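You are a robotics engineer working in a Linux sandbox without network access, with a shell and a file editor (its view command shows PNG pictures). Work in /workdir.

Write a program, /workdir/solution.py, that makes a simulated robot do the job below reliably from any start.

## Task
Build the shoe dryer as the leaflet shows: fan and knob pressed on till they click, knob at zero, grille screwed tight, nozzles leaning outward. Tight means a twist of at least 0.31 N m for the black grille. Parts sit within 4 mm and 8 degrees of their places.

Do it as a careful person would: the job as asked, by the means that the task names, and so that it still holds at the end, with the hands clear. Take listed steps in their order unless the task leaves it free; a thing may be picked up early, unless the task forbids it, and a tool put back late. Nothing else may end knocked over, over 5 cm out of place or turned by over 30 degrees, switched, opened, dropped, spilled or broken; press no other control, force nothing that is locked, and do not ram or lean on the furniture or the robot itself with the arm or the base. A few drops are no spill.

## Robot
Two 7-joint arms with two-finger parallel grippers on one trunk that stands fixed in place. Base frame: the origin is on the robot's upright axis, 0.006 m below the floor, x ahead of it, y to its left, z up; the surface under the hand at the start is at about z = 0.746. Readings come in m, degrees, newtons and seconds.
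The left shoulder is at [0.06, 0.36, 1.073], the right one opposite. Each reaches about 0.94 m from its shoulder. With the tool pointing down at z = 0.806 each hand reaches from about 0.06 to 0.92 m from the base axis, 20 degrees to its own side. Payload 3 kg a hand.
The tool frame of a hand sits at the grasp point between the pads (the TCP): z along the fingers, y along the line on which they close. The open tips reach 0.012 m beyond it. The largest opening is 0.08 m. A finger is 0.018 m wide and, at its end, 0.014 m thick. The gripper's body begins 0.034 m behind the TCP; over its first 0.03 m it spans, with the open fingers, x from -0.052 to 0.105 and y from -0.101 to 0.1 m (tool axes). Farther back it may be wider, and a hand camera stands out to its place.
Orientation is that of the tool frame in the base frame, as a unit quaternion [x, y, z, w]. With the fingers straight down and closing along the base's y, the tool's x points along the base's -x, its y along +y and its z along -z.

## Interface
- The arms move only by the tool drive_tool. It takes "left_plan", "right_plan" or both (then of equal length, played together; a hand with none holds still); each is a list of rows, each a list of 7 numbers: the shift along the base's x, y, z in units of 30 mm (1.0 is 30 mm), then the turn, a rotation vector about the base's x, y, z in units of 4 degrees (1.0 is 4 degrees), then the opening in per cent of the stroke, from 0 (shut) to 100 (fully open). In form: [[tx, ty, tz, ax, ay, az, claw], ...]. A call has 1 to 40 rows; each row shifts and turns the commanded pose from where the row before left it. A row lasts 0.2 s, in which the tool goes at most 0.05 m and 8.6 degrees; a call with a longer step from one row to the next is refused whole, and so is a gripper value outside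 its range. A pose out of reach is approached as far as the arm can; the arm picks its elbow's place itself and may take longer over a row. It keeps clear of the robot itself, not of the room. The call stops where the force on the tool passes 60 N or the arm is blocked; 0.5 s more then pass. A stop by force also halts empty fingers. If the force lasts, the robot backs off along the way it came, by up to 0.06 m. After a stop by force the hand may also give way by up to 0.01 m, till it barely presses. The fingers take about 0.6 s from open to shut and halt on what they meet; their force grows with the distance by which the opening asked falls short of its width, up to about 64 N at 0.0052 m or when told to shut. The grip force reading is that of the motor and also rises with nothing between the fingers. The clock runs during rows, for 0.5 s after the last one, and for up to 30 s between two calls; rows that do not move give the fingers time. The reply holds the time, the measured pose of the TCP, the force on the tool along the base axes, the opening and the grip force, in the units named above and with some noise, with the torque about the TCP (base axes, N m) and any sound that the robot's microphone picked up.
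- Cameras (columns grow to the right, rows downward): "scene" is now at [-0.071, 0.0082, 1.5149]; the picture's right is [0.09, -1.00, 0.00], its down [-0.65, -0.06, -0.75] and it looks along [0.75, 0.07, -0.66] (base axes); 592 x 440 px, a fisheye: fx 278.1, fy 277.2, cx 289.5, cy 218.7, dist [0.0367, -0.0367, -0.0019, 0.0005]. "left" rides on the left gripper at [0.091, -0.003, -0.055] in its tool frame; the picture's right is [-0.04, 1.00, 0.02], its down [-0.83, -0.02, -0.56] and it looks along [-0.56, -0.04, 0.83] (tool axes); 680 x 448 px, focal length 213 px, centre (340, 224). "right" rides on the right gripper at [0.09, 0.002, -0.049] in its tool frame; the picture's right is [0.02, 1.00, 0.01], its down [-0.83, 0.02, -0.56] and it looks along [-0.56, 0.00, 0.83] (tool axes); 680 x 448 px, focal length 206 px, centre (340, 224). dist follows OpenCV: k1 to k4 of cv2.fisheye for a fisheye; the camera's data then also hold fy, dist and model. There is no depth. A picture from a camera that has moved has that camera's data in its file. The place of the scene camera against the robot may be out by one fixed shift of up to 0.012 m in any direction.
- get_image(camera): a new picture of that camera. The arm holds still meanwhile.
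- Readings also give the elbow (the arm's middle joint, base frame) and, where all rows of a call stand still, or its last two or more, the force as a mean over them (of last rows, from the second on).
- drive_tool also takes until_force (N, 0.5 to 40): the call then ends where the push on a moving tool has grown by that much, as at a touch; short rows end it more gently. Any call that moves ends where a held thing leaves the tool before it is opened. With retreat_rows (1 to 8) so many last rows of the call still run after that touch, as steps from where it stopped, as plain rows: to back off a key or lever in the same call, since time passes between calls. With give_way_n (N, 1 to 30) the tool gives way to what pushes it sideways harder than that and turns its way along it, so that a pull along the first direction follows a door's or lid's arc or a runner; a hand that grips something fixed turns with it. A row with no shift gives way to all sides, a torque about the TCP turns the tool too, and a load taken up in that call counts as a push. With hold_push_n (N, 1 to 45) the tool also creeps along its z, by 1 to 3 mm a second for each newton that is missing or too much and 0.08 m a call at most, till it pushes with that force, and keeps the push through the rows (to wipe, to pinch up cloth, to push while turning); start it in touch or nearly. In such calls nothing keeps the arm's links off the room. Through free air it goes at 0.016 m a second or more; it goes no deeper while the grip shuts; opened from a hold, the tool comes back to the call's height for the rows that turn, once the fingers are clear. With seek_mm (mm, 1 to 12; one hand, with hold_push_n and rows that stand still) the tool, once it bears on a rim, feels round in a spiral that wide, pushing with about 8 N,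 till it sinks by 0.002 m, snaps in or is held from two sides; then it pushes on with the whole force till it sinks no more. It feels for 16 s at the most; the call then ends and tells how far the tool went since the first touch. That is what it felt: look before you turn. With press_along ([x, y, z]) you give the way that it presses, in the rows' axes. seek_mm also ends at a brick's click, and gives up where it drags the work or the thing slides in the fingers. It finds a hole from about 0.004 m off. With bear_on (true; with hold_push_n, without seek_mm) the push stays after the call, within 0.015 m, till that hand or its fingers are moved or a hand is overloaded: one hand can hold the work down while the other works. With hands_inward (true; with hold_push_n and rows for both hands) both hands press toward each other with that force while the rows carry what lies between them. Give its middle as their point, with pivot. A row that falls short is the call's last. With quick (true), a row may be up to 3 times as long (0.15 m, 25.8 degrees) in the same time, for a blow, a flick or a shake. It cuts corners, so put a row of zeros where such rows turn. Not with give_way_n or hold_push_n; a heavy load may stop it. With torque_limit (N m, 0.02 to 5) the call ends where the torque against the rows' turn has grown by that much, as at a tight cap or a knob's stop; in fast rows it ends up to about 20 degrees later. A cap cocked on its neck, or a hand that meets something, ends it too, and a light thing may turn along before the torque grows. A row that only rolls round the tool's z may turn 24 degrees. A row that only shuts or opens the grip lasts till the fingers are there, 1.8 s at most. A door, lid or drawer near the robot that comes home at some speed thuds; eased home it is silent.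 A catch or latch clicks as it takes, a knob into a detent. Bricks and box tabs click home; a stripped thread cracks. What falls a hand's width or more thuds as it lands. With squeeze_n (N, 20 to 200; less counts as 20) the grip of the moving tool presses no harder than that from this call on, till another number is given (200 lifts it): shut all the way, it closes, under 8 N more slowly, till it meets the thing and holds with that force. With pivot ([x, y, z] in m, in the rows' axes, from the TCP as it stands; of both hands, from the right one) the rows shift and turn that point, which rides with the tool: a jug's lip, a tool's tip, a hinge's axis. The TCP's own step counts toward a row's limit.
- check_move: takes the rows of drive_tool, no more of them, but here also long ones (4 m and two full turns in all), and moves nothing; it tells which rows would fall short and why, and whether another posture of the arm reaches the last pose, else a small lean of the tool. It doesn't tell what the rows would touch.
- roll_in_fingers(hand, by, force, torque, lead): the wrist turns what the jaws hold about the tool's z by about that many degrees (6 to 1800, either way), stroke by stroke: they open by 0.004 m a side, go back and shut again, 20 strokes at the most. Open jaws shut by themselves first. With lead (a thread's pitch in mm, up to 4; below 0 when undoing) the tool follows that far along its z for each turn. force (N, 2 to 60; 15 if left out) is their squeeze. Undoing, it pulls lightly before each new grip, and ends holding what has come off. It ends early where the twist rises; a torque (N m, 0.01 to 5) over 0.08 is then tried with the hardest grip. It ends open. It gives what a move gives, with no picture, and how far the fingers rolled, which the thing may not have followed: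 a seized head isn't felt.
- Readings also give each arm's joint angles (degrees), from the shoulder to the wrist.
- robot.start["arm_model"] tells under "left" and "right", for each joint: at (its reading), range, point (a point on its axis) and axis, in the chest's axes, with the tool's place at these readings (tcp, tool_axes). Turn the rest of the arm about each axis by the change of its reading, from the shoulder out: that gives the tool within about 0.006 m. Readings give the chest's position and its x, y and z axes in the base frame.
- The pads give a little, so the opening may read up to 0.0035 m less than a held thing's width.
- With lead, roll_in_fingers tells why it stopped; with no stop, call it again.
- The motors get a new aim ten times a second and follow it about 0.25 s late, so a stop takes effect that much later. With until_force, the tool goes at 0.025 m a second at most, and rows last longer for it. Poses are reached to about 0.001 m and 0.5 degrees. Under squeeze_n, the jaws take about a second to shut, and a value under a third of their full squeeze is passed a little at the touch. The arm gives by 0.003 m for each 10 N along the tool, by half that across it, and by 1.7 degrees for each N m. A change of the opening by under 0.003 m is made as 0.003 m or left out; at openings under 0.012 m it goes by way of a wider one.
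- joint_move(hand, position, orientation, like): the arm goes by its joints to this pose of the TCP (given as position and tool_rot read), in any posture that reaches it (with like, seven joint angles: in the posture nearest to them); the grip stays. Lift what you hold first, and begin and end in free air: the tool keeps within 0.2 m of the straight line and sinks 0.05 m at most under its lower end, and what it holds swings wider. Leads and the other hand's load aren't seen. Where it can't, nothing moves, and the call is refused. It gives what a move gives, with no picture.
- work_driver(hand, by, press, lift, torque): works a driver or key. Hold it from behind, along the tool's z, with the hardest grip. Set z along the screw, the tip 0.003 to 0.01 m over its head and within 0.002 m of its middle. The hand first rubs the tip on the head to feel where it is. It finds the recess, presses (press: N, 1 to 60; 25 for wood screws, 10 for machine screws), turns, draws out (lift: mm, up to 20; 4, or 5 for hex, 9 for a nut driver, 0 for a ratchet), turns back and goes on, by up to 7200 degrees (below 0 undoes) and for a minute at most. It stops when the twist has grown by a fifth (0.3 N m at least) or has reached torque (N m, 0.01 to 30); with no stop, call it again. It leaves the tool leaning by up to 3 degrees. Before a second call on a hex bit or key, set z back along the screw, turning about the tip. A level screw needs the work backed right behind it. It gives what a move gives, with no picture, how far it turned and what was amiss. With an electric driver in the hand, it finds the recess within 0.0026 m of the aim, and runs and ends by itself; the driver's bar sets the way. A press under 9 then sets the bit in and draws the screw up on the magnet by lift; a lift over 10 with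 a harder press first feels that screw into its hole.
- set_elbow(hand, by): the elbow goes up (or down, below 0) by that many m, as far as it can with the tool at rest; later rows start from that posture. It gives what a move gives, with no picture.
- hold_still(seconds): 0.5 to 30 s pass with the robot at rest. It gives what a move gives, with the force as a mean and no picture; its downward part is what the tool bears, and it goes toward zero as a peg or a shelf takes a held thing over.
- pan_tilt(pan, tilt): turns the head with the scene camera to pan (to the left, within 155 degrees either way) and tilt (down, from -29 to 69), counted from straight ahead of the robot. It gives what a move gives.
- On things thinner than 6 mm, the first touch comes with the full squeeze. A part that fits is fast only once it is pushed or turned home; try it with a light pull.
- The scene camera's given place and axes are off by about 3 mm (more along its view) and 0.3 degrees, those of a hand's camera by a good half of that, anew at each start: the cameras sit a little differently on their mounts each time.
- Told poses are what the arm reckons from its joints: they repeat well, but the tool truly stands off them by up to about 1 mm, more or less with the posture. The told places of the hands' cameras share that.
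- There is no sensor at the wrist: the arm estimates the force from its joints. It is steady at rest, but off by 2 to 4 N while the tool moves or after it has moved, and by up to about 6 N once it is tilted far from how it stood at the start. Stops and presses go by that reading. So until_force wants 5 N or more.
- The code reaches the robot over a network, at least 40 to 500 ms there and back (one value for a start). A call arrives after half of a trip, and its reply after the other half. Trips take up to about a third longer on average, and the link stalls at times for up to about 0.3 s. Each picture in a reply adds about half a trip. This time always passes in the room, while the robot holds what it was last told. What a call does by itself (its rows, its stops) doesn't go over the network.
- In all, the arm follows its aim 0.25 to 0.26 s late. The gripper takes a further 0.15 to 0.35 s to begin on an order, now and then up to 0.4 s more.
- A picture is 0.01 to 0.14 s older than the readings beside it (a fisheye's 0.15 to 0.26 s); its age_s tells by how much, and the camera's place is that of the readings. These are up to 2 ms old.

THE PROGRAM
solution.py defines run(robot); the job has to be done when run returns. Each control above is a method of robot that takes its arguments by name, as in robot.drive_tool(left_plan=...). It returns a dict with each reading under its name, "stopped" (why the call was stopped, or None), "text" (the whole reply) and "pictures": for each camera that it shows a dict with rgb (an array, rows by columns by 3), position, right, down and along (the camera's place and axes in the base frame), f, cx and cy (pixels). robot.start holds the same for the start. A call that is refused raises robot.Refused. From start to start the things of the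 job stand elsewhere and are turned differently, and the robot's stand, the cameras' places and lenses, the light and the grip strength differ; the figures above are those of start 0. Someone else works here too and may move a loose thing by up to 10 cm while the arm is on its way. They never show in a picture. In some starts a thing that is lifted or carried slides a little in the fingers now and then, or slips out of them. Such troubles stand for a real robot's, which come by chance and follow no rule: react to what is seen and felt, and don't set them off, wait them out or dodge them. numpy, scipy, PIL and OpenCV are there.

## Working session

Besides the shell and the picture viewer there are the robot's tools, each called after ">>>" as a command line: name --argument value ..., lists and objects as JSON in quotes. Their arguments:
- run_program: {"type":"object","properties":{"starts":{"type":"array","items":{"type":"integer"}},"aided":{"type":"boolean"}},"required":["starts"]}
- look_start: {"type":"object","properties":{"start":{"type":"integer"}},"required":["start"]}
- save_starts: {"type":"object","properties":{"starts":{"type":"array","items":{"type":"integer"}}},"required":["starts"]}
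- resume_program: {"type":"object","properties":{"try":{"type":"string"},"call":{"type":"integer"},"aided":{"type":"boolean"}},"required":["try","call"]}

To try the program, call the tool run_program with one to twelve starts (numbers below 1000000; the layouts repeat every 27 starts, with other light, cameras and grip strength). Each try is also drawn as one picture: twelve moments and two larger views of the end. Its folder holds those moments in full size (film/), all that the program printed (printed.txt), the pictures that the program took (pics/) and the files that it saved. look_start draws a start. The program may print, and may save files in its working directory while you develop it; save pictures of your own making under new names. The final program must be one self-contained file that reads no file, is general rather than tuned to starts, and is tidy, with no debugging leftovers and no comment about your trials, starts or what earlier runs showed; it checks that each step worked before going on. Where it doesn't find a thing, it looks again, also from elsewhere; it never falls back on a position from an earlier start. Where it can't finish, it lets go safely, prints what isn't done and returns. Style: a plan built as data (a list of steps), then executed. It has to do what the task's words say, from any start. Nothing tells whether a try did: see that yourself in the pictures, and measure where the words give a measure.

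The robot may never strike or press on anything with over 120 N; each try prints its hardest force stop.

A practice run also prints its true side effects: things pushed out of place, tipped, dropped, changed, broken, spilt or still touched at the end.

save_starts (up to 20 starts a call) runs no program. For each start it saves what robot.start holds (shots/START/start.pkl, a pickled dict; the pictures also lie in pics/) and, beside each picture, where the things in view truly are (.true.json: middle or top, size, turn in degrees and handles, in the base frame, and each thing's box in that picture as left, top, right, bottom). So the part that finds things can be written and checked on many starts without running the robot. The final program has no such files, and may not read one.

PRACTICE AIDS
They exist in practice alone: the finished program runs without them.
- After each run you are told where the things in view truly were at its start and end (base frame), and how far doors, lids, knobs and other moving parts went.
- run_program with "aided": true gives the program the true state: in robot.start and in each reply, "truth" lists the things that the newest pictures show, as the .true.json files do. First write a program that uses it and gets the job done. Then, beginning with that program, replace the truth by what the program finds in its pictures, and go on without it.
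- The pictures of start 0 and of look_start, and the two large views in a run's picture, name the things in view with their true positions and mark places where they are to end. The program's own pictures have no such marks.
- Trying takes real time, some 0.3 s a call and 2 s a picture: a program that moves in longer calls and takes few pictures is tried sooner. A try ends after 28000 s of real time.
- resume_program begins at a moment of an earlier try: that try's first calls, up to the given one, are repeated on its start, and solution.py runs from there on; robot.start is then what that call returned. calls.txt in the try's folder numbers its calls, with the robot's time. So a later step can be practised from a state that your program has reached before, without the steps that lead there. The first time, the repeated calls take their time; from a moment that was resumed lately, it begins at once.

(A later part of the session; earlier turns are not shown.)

```bash
cd /workdir && ls && wc -l src/*.py dev/*.py dev/*.sh && cat src/p1.py
```

```text
dev
pics
runs
shots
solution.py
src
start0
view
   298 src/p1.py
   335 src/p2.py
   236 src/p3.py
   657 src/p4.py
     1 dev/am21.py
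    26 dev/cam.py
    34 dev/col.py
     9 dev/det.py
    18 dev/e1.py
    11 dev/ed.py
    40 dev/exp0.py
    31 dev/fitbase.py
   123 dev/fitlib.py
    35 dev/fitnoz.py
    51 dev/fitparts.py
    91 dev/hook.py
    38 dev/kin.py
    14 dev/leaf.py
    33 dev/lib0.py
  1526 dev/main.py
    26 dev/rp.py
    26 dev/sheet.py
    12 dev/t1.py
     6 dev/t2.py
    35 dev/t3.py
    12 dev/t4.py
    33 dev/t5.py
    13 dev/t6.py
    12 dev/truths.py
    26 dev/util.py
     9 dev/v.py
     3 dev/build.sh
     4 dev/lg.sh
  3824 total
"""Builds the shoe dryer of the leaflet.

Every thing is found by fitting its shape to the pictures of the hand cameras. For each step of PLAN a grip is
chosen that suits both where the part lies and where it goes, if need be by way of the table or the other hand.
Lengths are in mm, angles in degrees, and poses are 4 x 4 matrices in the robot's base frame.
"""
from dataclasses import dataclass
from functools import cached_property
from itertools import product

import cv2
import numpy as np
from numpy.linalg import inv, norm
from scipy.spatial import ConvexHull, cKDTree
from scipy.spatial.transform import Rotation


# ------------------------------------------------------------------------------------------------------ the plan

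@dataclass(frozen=True)
class Step:
    name: str
    kind: str
    seat: tuple           # the middle of the part's underside on the dryer's base, whose dial is at -y
    depth: float          # how far the part slides in before it sits
    turns: tuple          # the turns on the base that are all as the leaflet shows
    finish: str = "rest"  # rest, click or screw
    onto: str = None      # the step whose part carries this one, where that is not the base


ANY_TURN = tuple(range(0, 360, 15))
PLAN = [
    Step("fan", "fan", (0, 0, 30.4), 10.7, ANY_TURN, "click"),
    Step("filter", "filter", (0, 0, 60), 9.3, ANY_TURN),
    Step("grille", "grille", (0, 0, 61), 8.3, ANY_TURN, "screw"),
    Step("knob", "knob", (0, -83, 60.5), 8.7, (0,), "click"),
    Step("first cartridge", "cartridge", (-86, 0, 26), 34, ANY_TURN),
    Step("second cartridge", "cartridge", (86, 0, 26), 34, ANY_TURN),
    Step("first long duct", "long duct", (-86, 76, 60), 22, (0, 180)),
    Step("second long duct", "long duct", (86, 76, 60), 22, (0, 180)),
    Step("first high nozzle", "nozzle", (86, 76, 180), 20, (0,), onto="second long duct"),
    Step("second high nozzle", "nozzle", (-86, 76, 180), 20, (180,), onto="first long duct"),
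    Step("first short duct", "short duct", (-86, -76, 60), 22, (0, 180)),
    Step("second short duct", "short duct", (86, -76, 60), 22, (0, 180)),
    Step("first low nozzle", "nozzle", (86, -76, 120), 20, (0,), onto="second short duct"),
    Step("second low nozzle", "nozzle", (-86, -76, 120), 20, (180,), onto="first short duct"),
]


class Setback(Exception):
    """Something did not go as planned: the step has to look again and start over."""


# ------------------------------------------------------------------------------------------------------ geometry

RANDOM = np.random.default_rng(0)


def frame(change):
    """Poses from rows of three shifts and a rotation vector."""
    change = np.asarray(change, float)
    pose = np.tile(np.eye(4), change.shape[:-1] + (1, 1))
    turned = Rotation.from_rotvec(change[..., 3:].reshape(-1, 3), degrees=True).as_matrix()
    pose[..., :3, :3] = turned.reshape(change.shape[:-1] + (3, 3))
    pose[..., :3, 3] = change[..., :3]
    return pose


def shift(x=0, y=0, z=0):
    return frame(np.stack(np.broadcast_arrays(x, y, z, 0, 0, 0), -1))


def turn(x=0, y=0, z=0):
    return frame(np.stack(np.broadcast_arrays(0, 0, 0, x, y, z), -1))


def moved(pose, points):
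    return points @ np.swapaxes(pose[..., :3, :3], -1, -2) + pose[..., None, :3, 3]


def way(start, end):
    """The shift and the rotation vector, in base axes, that lead from one pose to another."""
    turned = Rotation.from_matrix(end[..., :3, :3] @ np.swapaxes(start[..., :3, :3], -1, -2))
    return np.concatenate([(end - start)[..., :3, 3], turned.as_rotvec(degrees=True)], -1)


def angle(a, b):
    return np.degrees(np.arccos(np.clip((a * b).sum(-1), -1, 1)))


def lattice(*axes):
    return np.stack(np.meshgrid(*axes, indexing="ij"), -1).reshape(-1, len(axes)).astype(float)


def circle(radius, z, count=32):
    around = np.arange(count) * 2 * np.pi / count
    radius *= 1 + (np.pi / count) ** 2 / 3
    return np.stack([radius * np.cos(around), radius * np.sin(around), np.full(count, z)], 1)


def octagon(a, b, cut, z):
    half = np.array([(a, b - cut, z), (a - cut, b, z), (cut - a, b, z), (-a, b - cut, z)])
    return np.concatenate([half, half * (-1, -1, 1)])


def oblong(x0, x1, y0, y1, z):
    return np.array([(x1, y1, z), (x0, y1, z), (x0, y0, z), (x1, y0, z)], float)


def rounded(a, b, radius, z):
    ring = np.tile(circle(radius, z, 36), (2, 1))
    middles = oblong(radius - a, a - radius, radius - b, b - radius, 0)
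    return np.concatenate([ring[9 * k:9 * k + 10] + middle for k, middle in enumerate(middles)])


def loft(rings, closed=True):
    """The triangles of a skin over rings of equally many points."""
    rings = np.array(rings, float)
    after = np.roll(rings, -1, 1)
    faces = [np.stack(corners, 2).reshape(-1, 3, 3)
             for corners in ((rings[:-1], after[:-1], after[1:]), (rings[:-1], after[1:], rings[1:]))]
    return np.concatenate(faces + ([patch(rings[0, ::-1]), patch(rings[-1])] if closed else []))


def patch(ring):
    return np.stack(np.broadcast_arrays(ring[0], ring[1:-1], ring[2:]), 1)


def lathe(profile, count=32, closed=True):
    return loft([circle(radius, z, count) for radius, z in profile], closed)


def tube(outer, inner, z0, z1):
    return loft([octagon(*size, z) for size, z in ((inner, z1), (inner, z0), (outer, z0), (outer, z1), (inner, z1))],
                closed=False)


def block(x0, x1, y0, y1, z0, z1):
    return loft([oblong(x0, x1, y0, y1, z) for z in (z0, z1)])


def scatter(faces, density):
    """Points strewn over triangles, so many to the square mm."""
    area = norm(np.cross(faces[:, 1] - faces[:, 0], faces[:, 2] - faces[:, 0]), axis=1) / 2
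    chosen = RANDOM.choice(len(faces), int(area.sum() * density), p=area / area.sum())
    return np.einsum("nk,nkj->nj", RANDOM.dirichlet((1, 1, 1), len(chosen)), faces[chosen])


# ---------------------------------------------------------------------------------------------------- the things

def base_faces():
    body = [rounded(120, 110, 12, 3), rounded(120, 110, 12, 60), circle(43, 60, 40), circle(43, 26, 40)]
    socket = tube((23, 18, 8), (19.4, 14.4, 6), 60, 82)
    return [loft(body), patch(circle(16, 30, 20)), lathe([(3, 60), (3, 68.5)], 12) + (0, -83, 0),
            lathe([(49.3, 60), (49.3, 69.3), (46.5, 69.3), (46.5, 60)], 40, closed=False),
            *(socket + (x, y, 0) for x, y in product((-86, 86), (-76, 76))),
            *(patch(circle(13.4, 60, 24)) + (x, 0, 0) for x in (-86, 86))]


def leaflet_faces():
    return [moved(turn(y=-60), block(0, 322, -210, 210, 0, 0.5))]


def fan_faces():
    blade = loft([[(39, 4.3, z), (26.6, -1, z), (26.6, -2.6, z), (39, 2.7, z)] for z in (2, 14)])
    return [lathe([(40, 0), (40, 2), (9, 2), (9, 27)]), *(moved(turn(z=a), blade) for a in range(0, 360, 30))]


def filter_faces():
    return [lathe([(45.6, 0), (45.6, 4)], 40), patch(circle(42, 4, 40)), lathe([(8, 4), (8, 15)], 20)]


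def grille_faces():
    hoops = [lathe([(a, z), (b, z), (b, 21), (a, 21), (a, z)], 36, closed=False)
             for a, b, z in ((50.4, 53, 0), (40, 42, 19), (31, 33, 19), (22, 24, 19))]
    spokes = [moved(turn(z=a), block(13, 51, -1.2, 1.2, 19, 21)) for a in range(0, 360, 30)]
    return [lathe([(14, 19), (14, 21)], 20), block(-21, 21, -6.2, 6.2, 21, 34), *hoops, *spokes]


def knob_faces():
    return [lathe([(14, 0), (14, 15), (13.6, 16.8)]), patch(oblong(-1.1, 1.1, 2, 12.5, 17))]


def cartridge_faces():
    return [lathe([(12.5, 0.2), (12.8, 2), (12.8, 48), (12.5, 49.8)])]


def duct_faces(length):
    return [tube((19, 14, 6.2), (16, 11, 4.4), 0, length)]


def nozzle_faces():
    sections = [(-0.4, 22, 0, 22.9, 17.6), (0.9, 33, 6, 20.2, 17.8), (4.4, 43.9, 14, 17.3, 18.8),
                (10.6, 55.7, 24, 13.2, 21.2), (19.7, 68.6, 32, 11.2, 22.9), (29.7, 81.5, 36, 9.3, 23),
                (39.2, 92.1, 38, 7, 21.3), (44.4, 98.6, 40, 6, 15.9), (45.9, 101.9, 40, 3, 10.5)]
    ring = circle(1, 0, 20).round(9)
    ring = np.sign(ring) * abs(ring / ring.max()) ** 0.51
    mouth, collar = (19.4, 14.4, 6), (22.5, 17.5, 7.8)
    return [loft([octagon(*mouth, 19.5), octagon(*mouth, 0), octagon(*collar, 0), octagon(*collar, 22)]),
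            loft([moved(shift(x, 0, z) @ turn(y=lean), ring * (a, b, 0)) for x, z, lean, a, b in sections])]


@dataclass(frozen=True)
class Kind:
    """A thing at its nominal size. Turns are rotation vectors."""
    colour: str
    faces: list
    rests: tuple = ((0, 0, 0),)  # the turns in which it lies on a table
    alike: tuple = ()            # turns that leave its outline much the same
    marks: tuple = ()            # light points, dark points and the turns that they alone tell apart
    holds: tuple = ()            # middle of the hold, width, how far the fingertips pass it, turns of the jaws, poorness
    swing: float = 180           # how far it may stand turned, either way
    reversible: bool = False     # whether either end may go in


def spun(*angles):
    return tuple((0, 0, a) for a in angles)


def duct_kind(colour, length):
    places = ((length - 18, 12, 0), (18, 12, 0), (length - 12, 6, 0.4), (12, 6, 0.4), (length / 2, 6, 0.3))
    return Kind(colour, duct_faces(length), (UPRIGHT, (90, 0, 0), (0, 90, 0)), spun(45, 90, 135), reversible=True,
                holds=tuple(((0, 0, z), width, beyond, spun(a, a + 180), poorness + a / 400)
                            for (z, beyond, poorness), (width, a) in product(places, ((28, 0), (38, 90)))))


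UPRIGHT, OVERTURNED = (0, 0, 0), (180, 0, 0)
ACROSS, ALL_ROUND = spun(0, 180), spun(*range(0, 360, 30))
LABELS = np.concatenate([lattice((-3, -1, 1, 3), (-2, 0, 2), 60) + at for at in ((0, -63, 0), (-27, -81, 0), (27, -81, 0))])
POINTER = lattice(0, range(4, 12), 17)
KINDS = {
    "base": Kind("grey", base_faces(), alike=spun(90), marks=(LABELS, LABELS * (1, -1, 1), spun(180)),
                 holds=tuple(((x, y, 74), 36, 8, ACROSS, 0) for x, y in product((-86, 86), (-76, 76)))),
    "leaflet": Kind("paper", leaflet_faces(), swing=30),
    "nozzle": Kind("teal", nozzle_faces(), (UPRIGHT, UPRIGHT, (0, -131, 0), (0, 103, 0), (90, 0, 0), (-90, 0, 0)),
                   holds=(((25, 0, 76), 46, 12, ACROSS, 0), ((31, 0, 83), 46, 5, ACROSS, 1), ((17, 0, 65), 45, 7, ACROSS, 0.7),
                          ((0.5, 0, 28), 35.4, 12, ACROSS, 0), ((0, 0, 12), 35, 8, ACROSS, 0.5),
                          ((0, 0, 12), 45, 8, spun(90, 270), 0.5))),
    "filter": Kind("blue", filter_faces(), holds=(((0, 0, 11), 16, 4.5, ALL_ROUND, 0),)),
    "knob": Kind("orange", knob_faces(), marks=(POINTER, POINTER * (1, -1, 1), spun(*range(10, 360, 10))),
                 holds=(((0, 0, 11), 28, 6, ALL_ROUND, 0),)),
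    "fan": Kind("white", fan_faces(), holds=(((0, 0, 21.5), 18, 5.5, ALL_ROUND, 0),)),
    "long duct": duct_kind("white", 140),
    "grille": Kind("black", grille_faces(), (UPRIGHT, OVERTURNED), spun(30, 60, 90, 120, 150),
                   holds=(((0, 0, 29), 12.4, 5.5, ACROSS, 0),)),
    "short duct": duct_kind("black", 80),
    "cartridge": Kind("yellow", cartridge_faces(), (UPRIGHT, (90, 0, 0)), marks=(circle(2, 50), circle(7, 50), (OVERTURNED,)),
                      holds=tuple(((0, 0, z), 25.6, 6, ALL_ROUND, 0) for z in (43, 8))),
}


class Shape:
    """A kind of thing at the size of this kit, with its edges and points on and around it."""

    def __init__(self, name, scale):
        self.name, self.kind, self.scale = name, KINDS[name], scale
        self.faces = np.concatenate(self.kind.faces) * scale
        normals = np.cross(self.faces[:, 1] - self.faces[:, 0], self.faces[:, 2] - self.faces[:, 0])
        normals /= norm(normals, axis=1, keepdims=True) + 1e-12
        sides = {}
        for face, normal in zip(self.faces.round(4).tolist(), normals):
            for k in range(3):
                sides.setdefault(tuple(sorted((tuple(face[k]), tuple(face[k - 1])))), []).append(normal)
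        flanks = np.array([(pair[0], pair[-1]) for pair in sides.values()])
        flat = np.where([len(pair) > 1 for pair in sides.values()], flanks.prod(1).sum(1), 0)
        bent = flat < 0.9999
        self.edges, self.flanks, self.sharp = np.array(list(sides))[bent], flanks[bent], flat[bent] < 0.8
        hull = ConvexHull(np.unique(self.faces.reshape(-1, 3), axis=0))
        self.corners = hull.points[hull.vertices]
        self.middle = (hull.min_bound + hull.max_bound) / 2
        self.radius = norm(self.corners - self.middle, axis=1).max()
        self.skin = scatter(self.faces, min(1.0, 60 / self.radius))
        rim = max(5.0, self.radius / 10)
        near = RANDOM.uniform(hull.min_bound - 2 * rim, hull.max_bound + 2 * rim, (2000, 3))
        outside = (near @ hull.equations[:, :3].T + hull.equations[:, 3]).max(1)
        self.halo = near[abs(outside - 1.2 * rim) < 0.6 * rim][:90]
        self.core = self.middle + 0.92 * (self.skin[:70] - self.middle)

    def about_middle(self, change):
        return shift(*self.middle) @ change @ shift(*-self.middle)


@dataclass(eq=False)
class Thing:
    shape: Shape
    pose: np.ndarray

    @property
    def middle(self):
        return moved(self.pose, self.shape.middle)[0]

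    @property
    def foot(self):
        return moved(self.pose, self.shape.corners)[:, 2].min()

    @property
    def top(self):
        return moved(self.pose, self.shape.corners)[:, 2].max()
```

```bash
cd /workdir && cat src/p3.py
```

```text
# ------------------------------------------------------------------------------------------------------ the arms

SIDE = {"left": 1, "right": -1}
OTHER = {"left": "right", "right": "left"}
DOWN = turn(y=180)
UPPER_ARM, FOREARM, WRIST = (82.5, 0, 316), (-82.5, 0, 384), (-88, 0, 207)
# Joints 1, 2, 4, 5, 6 and 7, all counted right-handed; joint 3 stays at zero. The limits keep clear of singular postures.
LIMITS = {"left": np.array([(-95, -60, 36, -150, 15, -112), (95, 92, 165, 150, 165, 202)]),
          "right": np.array([(-95, -60, 36, -150, 15, -202), (95, 92, 165, 150, 165, 112)])}
# Boxes in the tool frame: a finger from its pad outward; the body, the camera and the wrist.
FINGER = np.array([((-9, 0, -7), (9, 14, 12)), ((-10, 3, -20), (10, 20, -7)), ((-11, 9, -34), (11, 27, -18))])
BODY = np.array([((-21, -101, -60), (21, 101, -34)), ((-31, -102, -100), (31, 102, -55)),
                 ((-52, -17, -78), (-21, 17, -35)), ((21, -10, -100), (76, 10, -48)), ((76, -22, -85), (106, 22, -39)),
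                 ((-46, -46, -260), (46, 46, -100))])


def shoulder(hand):
    return np.array([60, 360 * SIDE[hand], 1073])


def links(hand, joints):
    """The frames of the elbow, the wrist and the tool."""
    q = np.moveaxis(joints, -1, 0)
    elbow = shift(*shoulder(hand)) @ turn(z=q[0]) @ turn(y=q[1]) @ shift(*UPPER_ARM)
    wrist = elbow @ turn(y=q[2]) @ shift(*FOREARM)
    return elbow, wrist, wrist @ turn(z=q[3]) @ turn(y=q[4]) @ shift(*WRIST) @ turn(z=q[5])


def posture(hand, poses):
    """Joint angles that bring the tool to these poses, or as near as may be, and the strain: infinite out of reach."""
    upper, fore, along = norm(UPPER_ARM), norm(FOREARM), poses[..., :3, 2]
    upper_slant, fore_slant = (np.arctan2(link[0], link[2]) for link in (UPPER_ARM, FOREARM))
    low, high = LIMITS[hand]
    flange = poses[..., :3, 3] - WRIST[2] * along - shoulder(hand)
    wrist = flange * 0.87
    for _ in range(12):
        span = norm(wrist, axis=-1)
        bend = np.arccos(np.clip((span ** 2 - upper ** 2 - fore ** 2) / (2 * upper * fore), -1, 0.99))
        swing = np.arctan2(wrist[..., 1], wrist[..., 0])
        lift = np.arccos(wrist[..., 2] / span) - np.arctan2(fore * np.sin(bend), upper + fore * np.cos(bend))
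        pitch = lift + bend - fore_slant
        forearm = np.stack([np.sin(pitch) * np.cos(swing), np.sin(pitch) * np.sin(swing), np.cos(pitch)], -1)
        aside = forearm - (forearm * along).sum(-1, keepdims=True) * along
        miss = flange + WRIST[0] * aside / (norm(aside, axis=-1, keepdims=True) + 1e-9) - wrist
        wrist = wrist + 0.8 * miss
    hinge = np.stack([-np.sin(swing), np.cos(swing), 0 * swing], -1)
    rest = np.stack([np.cross(hinge, forearm), hinge, forearm], -2) @ poses[..., :3, :3]
    joints = np.degrees(np.stack([swing, lift - upper_slant, bend + upper_slant - fore_slant,
                                  np.arctan2(rest[..., 1, 2], rest[..., 0, 2]), np.arccos(np.clip(rest[..., 2, 2], -1, 1)),
                                  np.arctan2(rest[..., 2, 1], -rest[..., 2, 0])], -1))
    middle = (low + high) / 2
    joints = (joints - middle + 180) % 360 - 180 + middle
    room = np.minimum(joints - low, high - joints)
    strain = (ramp(room, 25, 0) ** 2).sum(-1) + 0.002 * abs(joints[..., 5]) + 0.003 * abs(joints[..., 3])
    return joints, np.where((room.min(-1) > 0) & (norm(miss, axis=-1) < 1), strain, np.inf)


def box_points(boxes, spacing):
    points = []
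    for low, high in boxes:
        grid = lattice(*(np.linspace(a, b, int(np.ceil((b - a) / spacing)) + 1) for a, b in zip(low, high)))
        points.append(grid[((grid == low) | (grid == high)).sum(1) > 1])
    return np.concatenate(points)


FINGER_POINTS, BODY_POINTS = box_points(FINGER, 10), box_points(BODY, 22)


def finger_points(opening):
    one = FINGER_POINTS + np.multiply.outer(opening, (0, 0.5, 0))[..., None, :]
    return np.concatenate([one, one * (1, -1, 1)], -2)


def gaps_to_gripper(points, opening):
    """How near points in the tool frame come to the fingers and to the rest of the gripper."""
    def gap(boxes, spots):
        return np.min([np.maximum(low - spots, spots - high).max(-1).min(-1) for low, high in boxes], 0)

    folded = points.copy()
    folded[..., 1] = abs(points[..., 1]) - opening / 2
    return gap(FINGER, folded), gap(BODY, points)


class Terrain:
    """The height of the table and of the things on it, as maps widened by several margins."""
    CORNER, CELL, SIZE = np.array([0, -900]), 2, (700, 1000)

    def __init__(self, things, table, bumps=()):
        heights = np.full(self.SIZE, table, np.float32)
        for points in [*(moved(thing.pose, thing.shape.skin) for thing in things), *bumps]:
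            np.maximum.at(heights, self.cells(points), points[:, 2])
        self.maps = {margin: cv2.dilate(heights, cv2.getStructuringElement(cv2.MORPH_ELLIPSE, (margin + 1,) * 2))
                     for margin in (2, 6, 12, 24)}
        self.maps[60] = cv2.dilate(self.maps[24], np.ones((31, 31)))

    def cells(self, points):
        return tuple(np.clip(((points[..., k] - self.CORNER[k]) / self.CELL).astype(int), 0, self.SIZE[k] - 1) for k in (0, 1))

    def headroom(self, points, margin):
        return (points[..., 2] - self.maps[margin][self.cells(points)]).min(-1)

    def arm_headroom(self, hand, joints):
        elbow, wrist, _ = (link[..., None, :3, 3] for link in links(hand, joints))
        return self.headroom(wrist + np.linspace(0, 1, 9)[:, None] * (elbow - wrist), 60) - 65

    def cost(self, hand, poses, openings):
        """How awkward it is for the hand to stand at these poses with open fingers; infinite where it can't."""
        joints, cost = posture(hand, poses)
        for some in np.array_split(np.flatnonzero(cost < np.inf), len(poses) // 2000 + 1):
            if len(some):
                fingers, body = moved(poses[some], finger_points(openings[some])), moved(poses[some], BODY_POINTS)
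                free = ((self.headroom(fingers, 2) > 0.5) & (self.headroom(body, 6) > 3)
                        & (self.arm_headroom(hand, joints[some]) > 0))
                tight = (1.5 * ramp(self.headroom(fingers, 6), 2, 0) + 0.5 * ramp(self.headroom(fingers, 12), 2, 0)
                         + ramp(self.headroom(body, 12), 12, 3) + 0.5 * ramp(self.headroom(body, 24), 15, 3))
                cost[some] += np.where(free, tight + 3 * abs(poses[some, 2, 1]), np.inf)
        return cost

    def path(self, hand, start, goal, points):
        """Tool poses along which the joints go evenly, lifted to carry the points of the tool frame over everything."""
        first, last = posture(hand, np.array([start, goal]))[0]
        joints = np.linspace(first, last, int(max(abs(last - first) / (2, 2, 2, 5, 5, 8))) + 2)
        poses = links(hand, joints)[2]
        poses[0], poses[-1] = start, goal
        height = poses[:, 2, 3]
        lack = np.maximum(25 - self.headroom(moved(poses, points), 24), 10 - self.arm_headroom(hand, joints))
        needed = cv2.dilate(height + np.maximum(lack, 0), np.ones((3, 1)))[:, 0]
        needed = np.minimum(np.maximum.accumulate(needed), np.maximum.accumulate(needed[::-1])[::-1])
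        return within_reach(hand, shift(z=needed - height) @ poses)


def within_reach(hand, poses):
    """The poses, drawn in toward the shoulder where the arm is too short."""
    return links(hand, posture(hand, poses)[0])[2]


# ---------------------------------------------------------------------------------------------- grips and routes

class Grips:
    """All the ways to hold a shape: the tool's pose in the shape's frame, the width held and how poor a hold it is."""
    SLACK = 9

    def __init__(self, shape):
        found = []
        for place, width, beyond, turns, poorness in shape.kind.holds:
            for vector, tilt in product(turns, (0, *range(-170, -9, 10), *range(10, 181, 10))):
                pose = shift(*np.multiply(place, shape.scale)) @ turn(*vector) @ turn(y=180 + tilt) @ shift(z=beyond - 12)
                fingers, body = gaps_to_gripper(moved(inv(pose), shape.skin[:1500]), width * shape.scale + 3)
                if fingers > -1 and body > 3 and (abs(tilt) < 120 or tilt % 20 == 0):
                    lean = angle(pose[:3, 2], DOWN[:3, 2])
                    found.append((pose, width * shape.scale, poorness, (lean / 40) ** 2 + lean / 20 + max(0, pose[2, 0])))
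        self.poses, self.widths, self.poorness, self.askew = map(np.array, zip(*found))
        self.openings = self.widths + self.SLACK
        self.shape, self.clashes = shape, {}

    def costs(self, places, terrain, allowed):
        """The cost of each grip for each hand with the shape at each of these poses, where allowed(hand, tools)."""
        tools = np.asarray(places)[:, None] @ self.poses
        costs = np.full((len(places), 2, len(self.poses)), np.inf)
        for k, hand in enumerate(HANDS):
            place, grip = np.nonzero(allowed(hand, tools))
            costs[place, k, grip] = terrain.cost(hand, tools[place, grip], self.openings[grip])
        return costs

    def clash(self, taken):
        """For each grip, how much it is in the way of the other hand at the grip taken."""
        if taken not in self.clashes:
            others = inv(self.poses[taken]) @ self.poses
            tips, knuckles = gaps_to_gripper(moved(others, finger_points(self.openings)), self.openings[taken])
            bodies = np.min([knuckles, *gaps_to_gripper(moved(others, BODY_POINTS), self.openings[taken])], 0)
            self.clashes[taken] = np.where((tips > 6) & (bodies > 15), ramp(tips, 20, 6) + 2 * ramp(bodies, 45, 15), np.inf)
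        return self.clashes[taken]


def from_above(hand, tools):
    return (tools[..., 2, 2] < -0.25) & (abs(tools[..., 2, 1]) < 0.7)


def from_own_side(hand, tools):
    return (SIDE[hand] * tools[..., 1, 2] < -0.35) & (tools[..., 2, 2] < 0.1) & (tools[..., 0, 2] > -0.3)


@dataclass(frozen=True)
class Move:
    action: str        # pick, set_down, hand_over, insert or draw
    hand: str
    grip: int
    place: np.ndarray  # the part's pose


class Router:
    """Works back from a part's seats to the cheapest chain of moves that brings a loose part there."""

    def __init__(self, grips, action, seats, terrain):
        self.grips, self.terrain = grips, terrain
        costs = grips.costs(seats, terrain, from_above) + grips.askew + grips.poorness
        self.cost = costs.min(0)
        self.chain = {(h, g): [Move(action, HANDS[h], g, seats[s])] for (h, g), s in np.ndenumerate(costs.argmin(0))}

    def by_table(self, places, costs):
        """Yields the cost and the chain for each grip from which the part can be set down and picked anew."""
        onward = (costs + self.cost).reshape(len(places), -1).min(1)
        total = costs + onward[:, None, None] + 0.3 * self.grips.askew + 4
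        for (h, g), p in np.ndenumerate(total.argmin(0)):
            yield h, g, total[p, h, g], [Move("set_down", HANDS[h], g, places[p])]

    def by_air(self, places, costs):
        """Yields the cost and the chain for each grip from which the other hand can take the part."""
        for taker, hand in enumerate(HANDS):
            onward = costs[:, taker] + self.cost[taker]
            for taken in np.argsort(onward.min(0))[:40]:
                total = costs[:, 1 - taker] + onward[:, taken, None] + self.grips.clash(taken) + 5
                for g in np.flatnonzero(total.min(0) < np.inf):
                    p = total[:, g].argmin()
                    yield 1 - taker, g, total[p, g], [Move("hand_over", hand, taken, places[p]), *self.chain[taker, taken]]

    def extend(self, table, air):
        """Allows one more change of grip, at the given places and costs on the table and in the air."""
        for h, g, cost, chain in [*self.by_table(*table), *self.by_air(*air)]:
            if cost + self.grips.poorness[g] < self.cost[h, g]:
                self.cost[h, g], self.chain[h, g] = cost + self.grips.poorness[g], chain

    def route(self, parts, picks, on_table, in_air):
        """The part to take, of those with the costs picks, and its moves; None where there is no way."""
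        stations = None
        for limit in (6, 14, np.inf):
            total = picks + self.cost
            if total.min() < limit:
                p, h, g = np.unravel_index(total.argmin(), total.shape)
                return parts[p], [Move("pick", HANDS[h], g, parts[p].pose), *self.chain[h, g]]
            stations = stations or [(places, self.grips.costs(places, self.terrain, allowed))
                                    for places, allowed in ((on_table, from_above), (in_air, from_own_side))]
            self.extend(*stations)
        return None
```

```bash
cd /workdir && cat src/p2.py
```

```text
# -------------------------------------------------------------------------------------------------------- vision

HANDS = ("left", "right")


def tool_pose(reading, hand):
    turned = Rotation.from_quat(reading[hand + "_tool_rot"]).as_rotvec(degrees=True)
    return frame([*np.multiply(reading[hand + "_position"], 1000), *turned])


def gripper_faces(opening):
    """The fingers and the gripper's body in the tool frame, a little oversize: what they hide from a camera."""
    finger = loft([oblong(-13, 13, 8, 29, -38), oblong(-12, 12, 12, 28, -20), oblong(-11, 11, 4, 18, -8),
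                   oblong(-11, 11, 1.5, 18, -7), oblong(-11, 11, 1.5, 16, 14)]) + (0, opening / 2, 0)
    return np.concatenate([finger, finger * (-1, -1, 1), block(-21, 21, -102, 102, -70, -33)])


def ramp(value, start, end):
    return np.clip((value - start) / (end - start), 0, 1)


def closed(image, size):
    return cv2.morphologyEx(image, cv2.MORPH_CLOSE, np.ones((size, size)))


class View:
    """A picture of a hand camera. mounts holds for each camera how it truly sits against its told place."""

    def __init__(self, hand, picture, reading, mounts):
        self.hand, self.mounts, self.rgb = hand, mounts, np.asarray(picture["rgb"])
        axes = Rotation.from_matrix(np.transpose([picture[key] for key in ("right", "down", "along")]))
        self.told = frame([*np.multiply(picture["position"], 1000), *axes.as_rotvec(degrees=True)])
        self.focus, self.centre = picture["f"], np.array([picture["cx"], picture["cy"]]) - 0.5
        self.light = cv2.GaussianBlur((self.rgb.astype(np.float32) / 255) ** 2.2, (0, 0), 0.6)
        self.tool, self.opening = tool_pose(reading, hand), reading[hand + "_gripper_width"] * 1000
        self.grippers = np.concatenate([moved(tool_pose(reading, h), gripper_faces(reading[h + "_gripper_width"] * 1000))
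                                        for h in HANDS])

    @property
    def inward(self):
        """From the base frame to the camera's."""
        return inv(self.told @ self.mounts[self.hand])

    def pixel(self, points):
        return self.centre + self.focus * points[..., :2] / np.maximum(points[..., 2:], 0.1)

    def shows(self, points):
        return (abs(self.pixel(points) - self.centre) < self.centre - 4).all(-1) & (points[..., 2] > 15)

    def sample(self, image, points):
        column, row = np.moveaxis(np.clip(self.pixel(points) + 0.5, 0, 2 * self.centre).astype(int), -1, 0)
        return image[row, column]

    def visible(self, points, things):
        """Which of these points in the camera's frame neither the things nor the grippers hide."""
        seen = self.shows(points)
        if seen.any():
            faces = moved(self.inward, np.concatenate([self.grippers] + [moved(t.pose, t.shape.faces) for t in things]))
            spots, corners = self.pixel(points[seen]), self.pixel(faces)
            faces = faces[((corners.max(1) >= spots.min(0)) & (corners.min(1) <= spots.max(0))).all(1)]
            cones = inv(faces[np.linalg.det(faces) < -1e-3]).astype(np.float32)
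            rays = (points[seen] * (1 - 1.2 / norm(points[seen], axis=1, keepdims=True))).astype(np.float32)
            a, b, c = (rays @ cones[:, :, k].T for k in range(3))
            seen[seen] = ~((a > 0) & (b > 0) & (c > 0) & (a + b + c > 1)).any(1)
        return seen

    def covered(self, things):
        """The pixels that these things and the grippers take up."""
        mask = np.zeros(self.rgb.shape[:2], np.uint8)
        inward = self.inward
        for points in [*moved(inward, self.grippers), *(moved(inward @ t.pose, t.shape.corners) for t in things)]:
            if (points[:, 2] > 5).sum() > 2:
                cv2.fillConvexPoly(mask, cv2.convexHull(self.pixel(points[points[:, 2] > 5]).round().astype(np.int32)), 1)
        return cv2.dilate(mask, np.ones((3, 3))) > 0

    @cached_property
    def colours(self):
        """How well each pixel has each colour, with the fingers as white and the wood as the measure of brightness."""
        image = np.log(cv2.GaussianBlur(self.rgb.astype(np.float32), (0, 0), 0.8) + 6)
        fingers = lattice(9, np.outer((-1, 1), self.opening / 2 + np.arange(17, 23)).ravel(), range(-28, -16))
        white = np.median(self.sample(image, moved(self.inward @ self.tool, fingers)), 0)
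        red, green, blue = np.moveaxis(image - white, -1, 0)
        warm = red - blue
        wood = warm >= np.clip(0.12, *np.percentile(warm, (45, 85)))
        tint = max(0.12, np.median(warm[wood]))
        dark, pale = red - np.median(red[wood]), blue - np.median(blue[wood])
        plain = ramp(warm, 0.8 * tint + 0.02, 0.45 * tint + 0.02) * ramp(green - red, 0.25, 0.12)
        sunk = red - closed(red, 45)
        black = ramp(dark + 1.5 * sunk - 0.6 * plain, -0.7, -1.4) * ramp(green - red, 0.3, 0.15)
        printed = ramp(cv2.morphologyEx(green, cv2.MORPH_GRADIENT, np.ones((13, 13))), 0.2, 0.4)
        reddish = red - green - 0.1 * (green - blue)
        return {"teal": ramp(green - red, 0.15, 0.35) * ramp(blue - green - 0.5 * (green - red), 0.05, -0.05),
                "blue": ramp(blue - green, 0.08, 0.18) * ramp(blue - red, 0.2, 0.35),
                "orange": ramp(reddish, 0.28, 0.45),
                "yellow": ramp(warm - tint, 0.25, 0.55) * ramp(reddish, 0.45, 0.3),
                "white": plain * ramp(pale, -0.3, 0.05),
                "paper": closed(plain * printed * ramp(pale, -0.1, 0.25), 21),
                "grey": plain * ramp(dark, -0.1, -0.35),
                "black": closed(black, 5)}


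class Outline:
    """Points along the visible edges of a thing, and the edges that the picture has across each of them."""

    def __init__(self, thing, view, others, reach):
        shape, self.view = thing.shape, view
        pose = view.inward @ thing.pose
        ends = moved(pose, shape.edges)
        facing = np.einsum("ekj,ej->ek", shape.flanks @ pose[:3, :3].T, ends[:, 0]) < 0
        ends = ends[((facing[:, 0] != facing[:, 1]) | (shape.sharp & facing[:, 0])) & (ends[..., 2] > 15).all(1)]
        runs = view.pixel(ends[:, 1]) - view.pixel(ends[:, 0])
        lengths = np.clip(norm(runs, axis=1), 1e-9, 600)
        marks = np.arange(1, lengths.sum() - 1, max(2.5, lengths.sum() / 1500))
        edge = np.searchsorted(np.cumsum(lengths), marks)
        left = ((np.cumsum(lengths)[edge] - marks) / lengths[edge])[:, None]
        points = ends[edge, 0] * left + ends[edge, 1] * (1 - left)
        seen = view.visible(points, [thing, *others])
        self.points, along = points[seen], runs[edge[seen]]
        if not len(self.points):
            return
        along /= norm(along, axis=1, keepdims=True)
        across = along[:, ::-1] * (1, -1)
        depth = self.points[:, 2:]
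        self.slope = np.hstack([across, -(across * self.points[:, :2]).sum(1, keepdims=True) / depth]) * view.focus / depth
        self.zoom = view.focus / np.median(depth)
        self.reach = int(np.clip(reach * self.zoom + 3, 4, 40))
        steps = np.arange(-self.reach - 1, self.reach + 1.1, 0.5)
        lines = view.pixel(self.points)[:, None] + across[:, None] * steps[:, None]
        strips = [cv2.remap(view.light, (lines + k * along[:, None]).astype(np.float32), None, cv2.INTER_CUBIC,
                            borderMode=cv2.BORDER_REPLICATE) for k in (-1, 0, 1)]
        light = sum(strips) / 3
        rise = norm(light[:, 2:] - light[:, :-2], axis=2)
        before, here, after = rise[:, :-2], rise[:, 1:-1], rise[:, 2:]
        peak = (here >= before) & (here > after)
        askew = norm(strips[2] - strips[0], axis=2)[:, 2:-2] / 2
        contrast = (here - askew) / (abs(light[:, 2:-2]).mean(2) + 0.004) ** 0.7
        self.strength = peak * np.sqrt(ramp(contrast, 0.03, 0.25))
        self.offset = steps[2:-2] + peak * 0.25 * (after - before) / np.maximum(2 * here - before - after, 1e-9)

    def motion(self, anchor):
        """Pixels that each point goes across its edge for each mm and degree of a change in the frame anchor."""
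        to_anchor = inv(self.view.inward @ anchor)
        slope = self.slope @ to_anchor[:3, :3].T
        return np.hstack([slope, np.radians(np.cross(moved(to_anchor, self.points), slope))])

    def swelling(self, middle):
        """Pixels that each point goes across its edge as the thing grows about this middle."""
        return (self.slope * (self.points - moved(self.view.inward, middle))).sum(1, keepdims=True)

    def pull(self, expected, blur):
        """For each point, the weight of the picture's edges near the expected offset and their mean offset."""
        weights = self.strength * np.exp(-0.5 * ((self.offset - expected[:, None]) / blur) ** 2)
        total = weights.sum(1) + 1e-9
        return total / (total + 0.3), (weights * self.offset).sum(1) / total

    def merit(self, expected, blur):
        """How much edge each column of expected offsets meets."""
        kernel = np.exp(-0.5 * (np.arange(-12, 13) / 2 / blur) ** 2)[None]
        response = np.minimum(cv2.filter2D(self.strength, -1, kernel, borderType=cv2.BORDER_CONSTANT), 1)
        response[:, [0, -1]] = 0
        index = np.clip(2 * (expected + self.reach) + 0.5, 0, response.shape[1] - 1).astype(int)
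        return np.take_along_axis(response, index, 1).sum(0)


def outlines(thing, views, others, reach):
    found = [Outline(thing, view, others, reach) for view in views]
    return [outline for outline in found if len(outline.points) > 8]


def best_guess(lines, motions, spread):
    """The change within the spread that puts the outlines on the most edge, by a search that narrows down."""
    guesses, count = np.zeros((1, 6)), sum(map(len, motions))
    for width, brood, blur in ((1, 1500, 1.6), (0.4, 40, 1.3), (0.2, 30, 1), (0.08, 30, 0.7)):
        guesses = np.concatenate([guesses, np.repeat(guesses, brood, 0)])
        guesses[len(guesses) // (brood + 1):] += RANDOM.normal(0, width * spread, (len(guesses) // (brood + 1) * brood, 6))
        merit = sum(line.merit(motion @ guesses.T, blur) for line, motion in zip(lines, motions)) / count
        guesses = guesses[np.argsort(0.002 * ((guesses / spread) ** 2).sum(1) - merit)[:12]]
    return guesses[0]


def least_squares(lines, motions, change, spread, prior, blurs):
    for blur in blurs:
        weights, offsets = np.hstack([line.pull(motion @ change, blur) for line, motion in zip(lines, motions)])
        rows = np.concatenate(motions)
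        change = np.linalg.solve(rows.T * weights @ rows + np.diag(spread ** -2.0),
                                 rows.T @ (weights * offsets) + prior / spread ** 2)
    return change


def fit(thing, views, others, spread, anchor=None, search=True):
    """The thing with its edges laid on the pictures'. spread: how far it may be off, in the frame anchor."""
    anchor = shift(*thing.middle) if anchor is None else anchor
    spread, total = np.maximum(spread, 1e-3), np.zeros(6)
    fitted = Thing(thing.shape, thing.pose)
    for wide in (search, False):
        reach = 2.5 * (spread[:3].max() + np.radians(spread[3:].max()) * thing.shape.radius / 2)
        lines = outlines(fitted, views, others, reach if wide else 1)
        if not lines:
            break
        motions = [line.motion(anchor) for line in lines]
        change = best_guess(lines, motions, spread) if wide else np.zeros(6)
        motions = [np.hstack([motion, line.swelling(fitted.middle)]) for line, motion in zip(lines, motions)]
        change = least_squares(lines, motions, np.append(change, 0), np.append(0.7 * spread, 0.3 / thing.shape.radius),
                               np.append(-total, 0), (1.2, 1, 0.8, 0.6, 0.5, 0.5))[:6]
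        fitted.pose = anchor @ frame(change) @ inv(anchor) @ fitted.pose
        total += change
    return fitted


def likeness(thing, views, others, coloured=True):
    """From 0 to 1, how well the pictures show the edges and the colour of the thing; None where it is hidden."""
    lines = outlines(thing, views, others, 0)
    if sum(len(line.points) for line in lines) <= 0.3 * sum(len(line.points) for line in outlines(thing, views, [], 0)):
        return None
    edges = np.concatenate([(line.strength * np.exp(-line.offset ** 2 / max(1, line.zoom))).max(1) for line in lines])
    colour = [[0.5]]
    for view in (line.view for line in lines if coloured):
        points = moved(view.inward @ thing.pose, thing.shape.skin[:400])
        colour.append(view.sample(view.colours[thing.shape.kind.colour], points[view.visible(points, [thing, *others])]))
    return edges.mean() * ramp(np.concatenate(colour).mean(), 0.05, 0.5)


def marking(thing, views, others):
    """How clearly the light and the dark marks of the thing are where they belong; 0 where they are hidden."""
    total = 0
    for view in views:
        pose = view.inward @ thing.pose
        points = moved(pose, np.array(thing.shape.kind.marks[:2]) * thing.shape.scale)
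        seen = view.visible(points.reshape(-1, 3), [thing, *others]).reshape(2, -1)
        if seen.mean(1).min() > 0.5:
            light, dark = (view.sample(view.light[..., 1], p[s]).mean() + 1e-4 for p, s in zip(points, seen))
            squarely = max(0, -pose[:3, 2] @ points[0, 0] / norm(points[0, 0]) - 0.2)
            total += (np.log(light / dark) - 0.08) * squarely * min(1, (250 / points[0, 0, 2]) ** 2)
    return total


def calibrate(base, views, others):
    """The base with its true size and pose. Corrects the mounts of the cameras so that all views agree on it."""
    spread = np.array([3, 3, 3, 0.05, 0.05, 1, 0.03] + [2, 2, 3, 0.25, 0.25, 0.25] * 2)
    mounts = views[0].mounts
    for blurs in ((2.5, 2.5, 2, 2, 1.5, 1.5), (1.5, 1.2, 1, 1, 0.8, 0.8), (0.7, 0.6, 0.5, 0.5)):
        lines, motions = outlines(base, views, others, 5), []
        for line in lines:
            motion = np.zeros((len(line.points), 19))
            motion[:, :7] = np.hstack([line.motion(base.pose), line.swelling(base.pose[:3, 3])])
            first = 7 + 6 * HANDS.index(line.view.hand)
            motion[:, first:first + 6] = -line.motion(inv(line.view.inward))
            motions.append(motion)
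        level = np.degrees(np.cross((0, 0, 1), base.pose[2, :3]))
        prior = np.concatenate([np.zeros(3), level, [0], *(way(mounts[hand], np.eye(4)) for hand in HANDS)])
        change = least_squares(lines, motions, np.zeros(19), spread, prior, blurs)
        base = Thing(Shape("base", base.shape.scale * (1 + change[6])), base.pose @ frame(change[:6]))
        for hand, correction in zip(HANDS, change[7:].reshape(2, 6)):
            mounts[hand] = mounts[hand] @ frame(correction)
    return base


def sightings(shape, views, known, area, levels, tumbled=False):
    """Poses over the area and on one of the levels at which all views show the shape's colour, the best first."""
    plain = ("white", "paper", "grey", "black")
    confusing = [t for t in known if t.shape.kind.colour in (plain if shape.kind.colour in plain else shape.kind.colour)]
    evidence = []
    for view in views:
        colour = view.colours[shape.kind.colour]
        weight = np.where(view.covered(known), colour, 1) * ~view.covered(confusing)
        weight[[0, -1]] = weight[:, [0, -1]] = 0
        evidence.append(np.dstack([colour * weight, weight]))

    def filled(points):
        total = sum(view.sample(image, moved(view.inward, points.reshape(-1, 3))) for view, image in zip(views, evidence))
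        return ((total[:, 0] / (total[:, 1] + 0.5)) ** 3).reshape(points.shape[:-1])

    def dropped(poses, level):
        poses[:, 2, 3] = level - (poses[:, 2, :3] @ shape.corners.T).min(1)
        return poses, filled(moved(poses, shape.core)).mean(1) - filled(moved(poses, shape.halo)).mean(1)

    count, kept, brood = 1440, 24, 12
    seeds = lattice(*(np.arange(low, high, 7) for low, high in area), min(levels) + np.array([15, 40, 75]))
    chance = filled(seeds) ** 2 + 1e-12
    seeds = seeds[RANDOM.choice(len(seeds), count, p=chance / chance.sum())]
    rests = RANDOM.normal(0, 90, (count, 3)) if tumbled else np.resize(shape.kind.rests, (count, 3))
    poses = shift(*seeds.T) @ turn(z=shape.kind.swing * RANDOM.uniform(-1, 1, count)) @ turn(*rests.T) @ shift(*-shape.middle)
    level = RANDOM.choice(levels, count)
    poses, merit = dropped(poses, level)
    best = merit.reshape(-1, kept).argmax(0) * kept + np.arange(kept)
    poses, level = poses[best], np.repeat(level[best], brood)
    for width in (1, 1, 0.7, 0.5, 0.35, 0.25, 0.15):
        spread = width * np.array([shape.radius / 7, shape.radius / 7, 0, 20 * tumbled, 20 * tumbled, 25])
        changes = RANDOM.normal(0, spread, (kept, brood, 6))
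        changes[:, 0] = 0
        middles = shift(*moved(poses, shape.middle[None]).T).swapaxes(0, 1)
        poses, merit = dropped((middles @ frame(changes) @ inv(middles) @ poses[:, None]).reshape(-1, 4, 4), level)
        best = merit.reshape(kept, brood).argmax(1) + brood * np.arange(kept)
        poses, merit = poses[best], merit[best]
    found = []
    for k in np.argsort(-merit):
        body = moved(poses[k], shape.core)
        if merit[k] > max(0.03, 0.4 * merit.max()) and all(
                cKDTree(moved(t.pose, shape.skin[:1500])).query(body)[0].mean() > shape.radius / 12 for t in found):
            found.append(Thing(shape, poses[k]))
    return found


def levelled(thing):
    """The thing tipped about its middle into the nearest way in which it rests on a table."""
    ups = turn(*np.transpose(thing.shape.kind.rests))[:, 2, :3] @ thing.pose[:3, :3].T
    up = max((*ups, *-ups), key=lambda axis: axis[2])
    tip = np.cross(up, (0, 0, 1))
    tip *= angle(up, np.eye(3)[2]) / (norm(tip) + 1e-12) * (up[2] > 0.98)
    return Thing(thing.shape, shift(*thing.middle) @ turn(*tip) @ shift(*-thing.middle) @ thing.pose)


def recognise(guess, views, others, spread):
    """The best fit near a guess, of all the turns in which the thing looks alike, and its likeness."""
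    shape = guess.shape
    views = sorted((v for v in views if v.shows(moved(v.inward, guess.middle))[0]),
                   key=lambda v: norm(v.told[:3, 3] - guess.middle))[:5]
    others = [t for t in others if norm(t.middle - guess.middle) < t.shape.radius + shape.radius + 120]

    def twins(thing, turns):
        return [Thing(shape, thing.pose @ shape.about_middle(turn(*vector))) for vector in (UPRIGHT, *turns)]

    def best_of(things):
        return max(((likeness(thing, views, others) or 0, thing) for thing in things), key=lambda pair: pair[0])

    first = fit(guess, views, others, spread)
    thing = best_of([first] + [fit(twin, views, others, spread) for twin in twins(first, shape.kind.alike)])[1]
    if shape.kind.marks:
        thing = max(twins(thing, shape.kind.marks[2]), key=lambda twin: marking(twin, views, others))
    score, thing = best_of([thing, fit(thing, views, others, np.divide(spread, 2))])
    flat_score, flat = best_of([fit(levelled(thing), views, others, (1, 1, 1, 0, 0, 3), search=False)])
    tipped = norm(way(thing.pose, flat.pose)[3:5]) > 3.5 and score > flat_score + 0.04
    return (score, thing) if tipped else (max(score, flat_score), flat)
```

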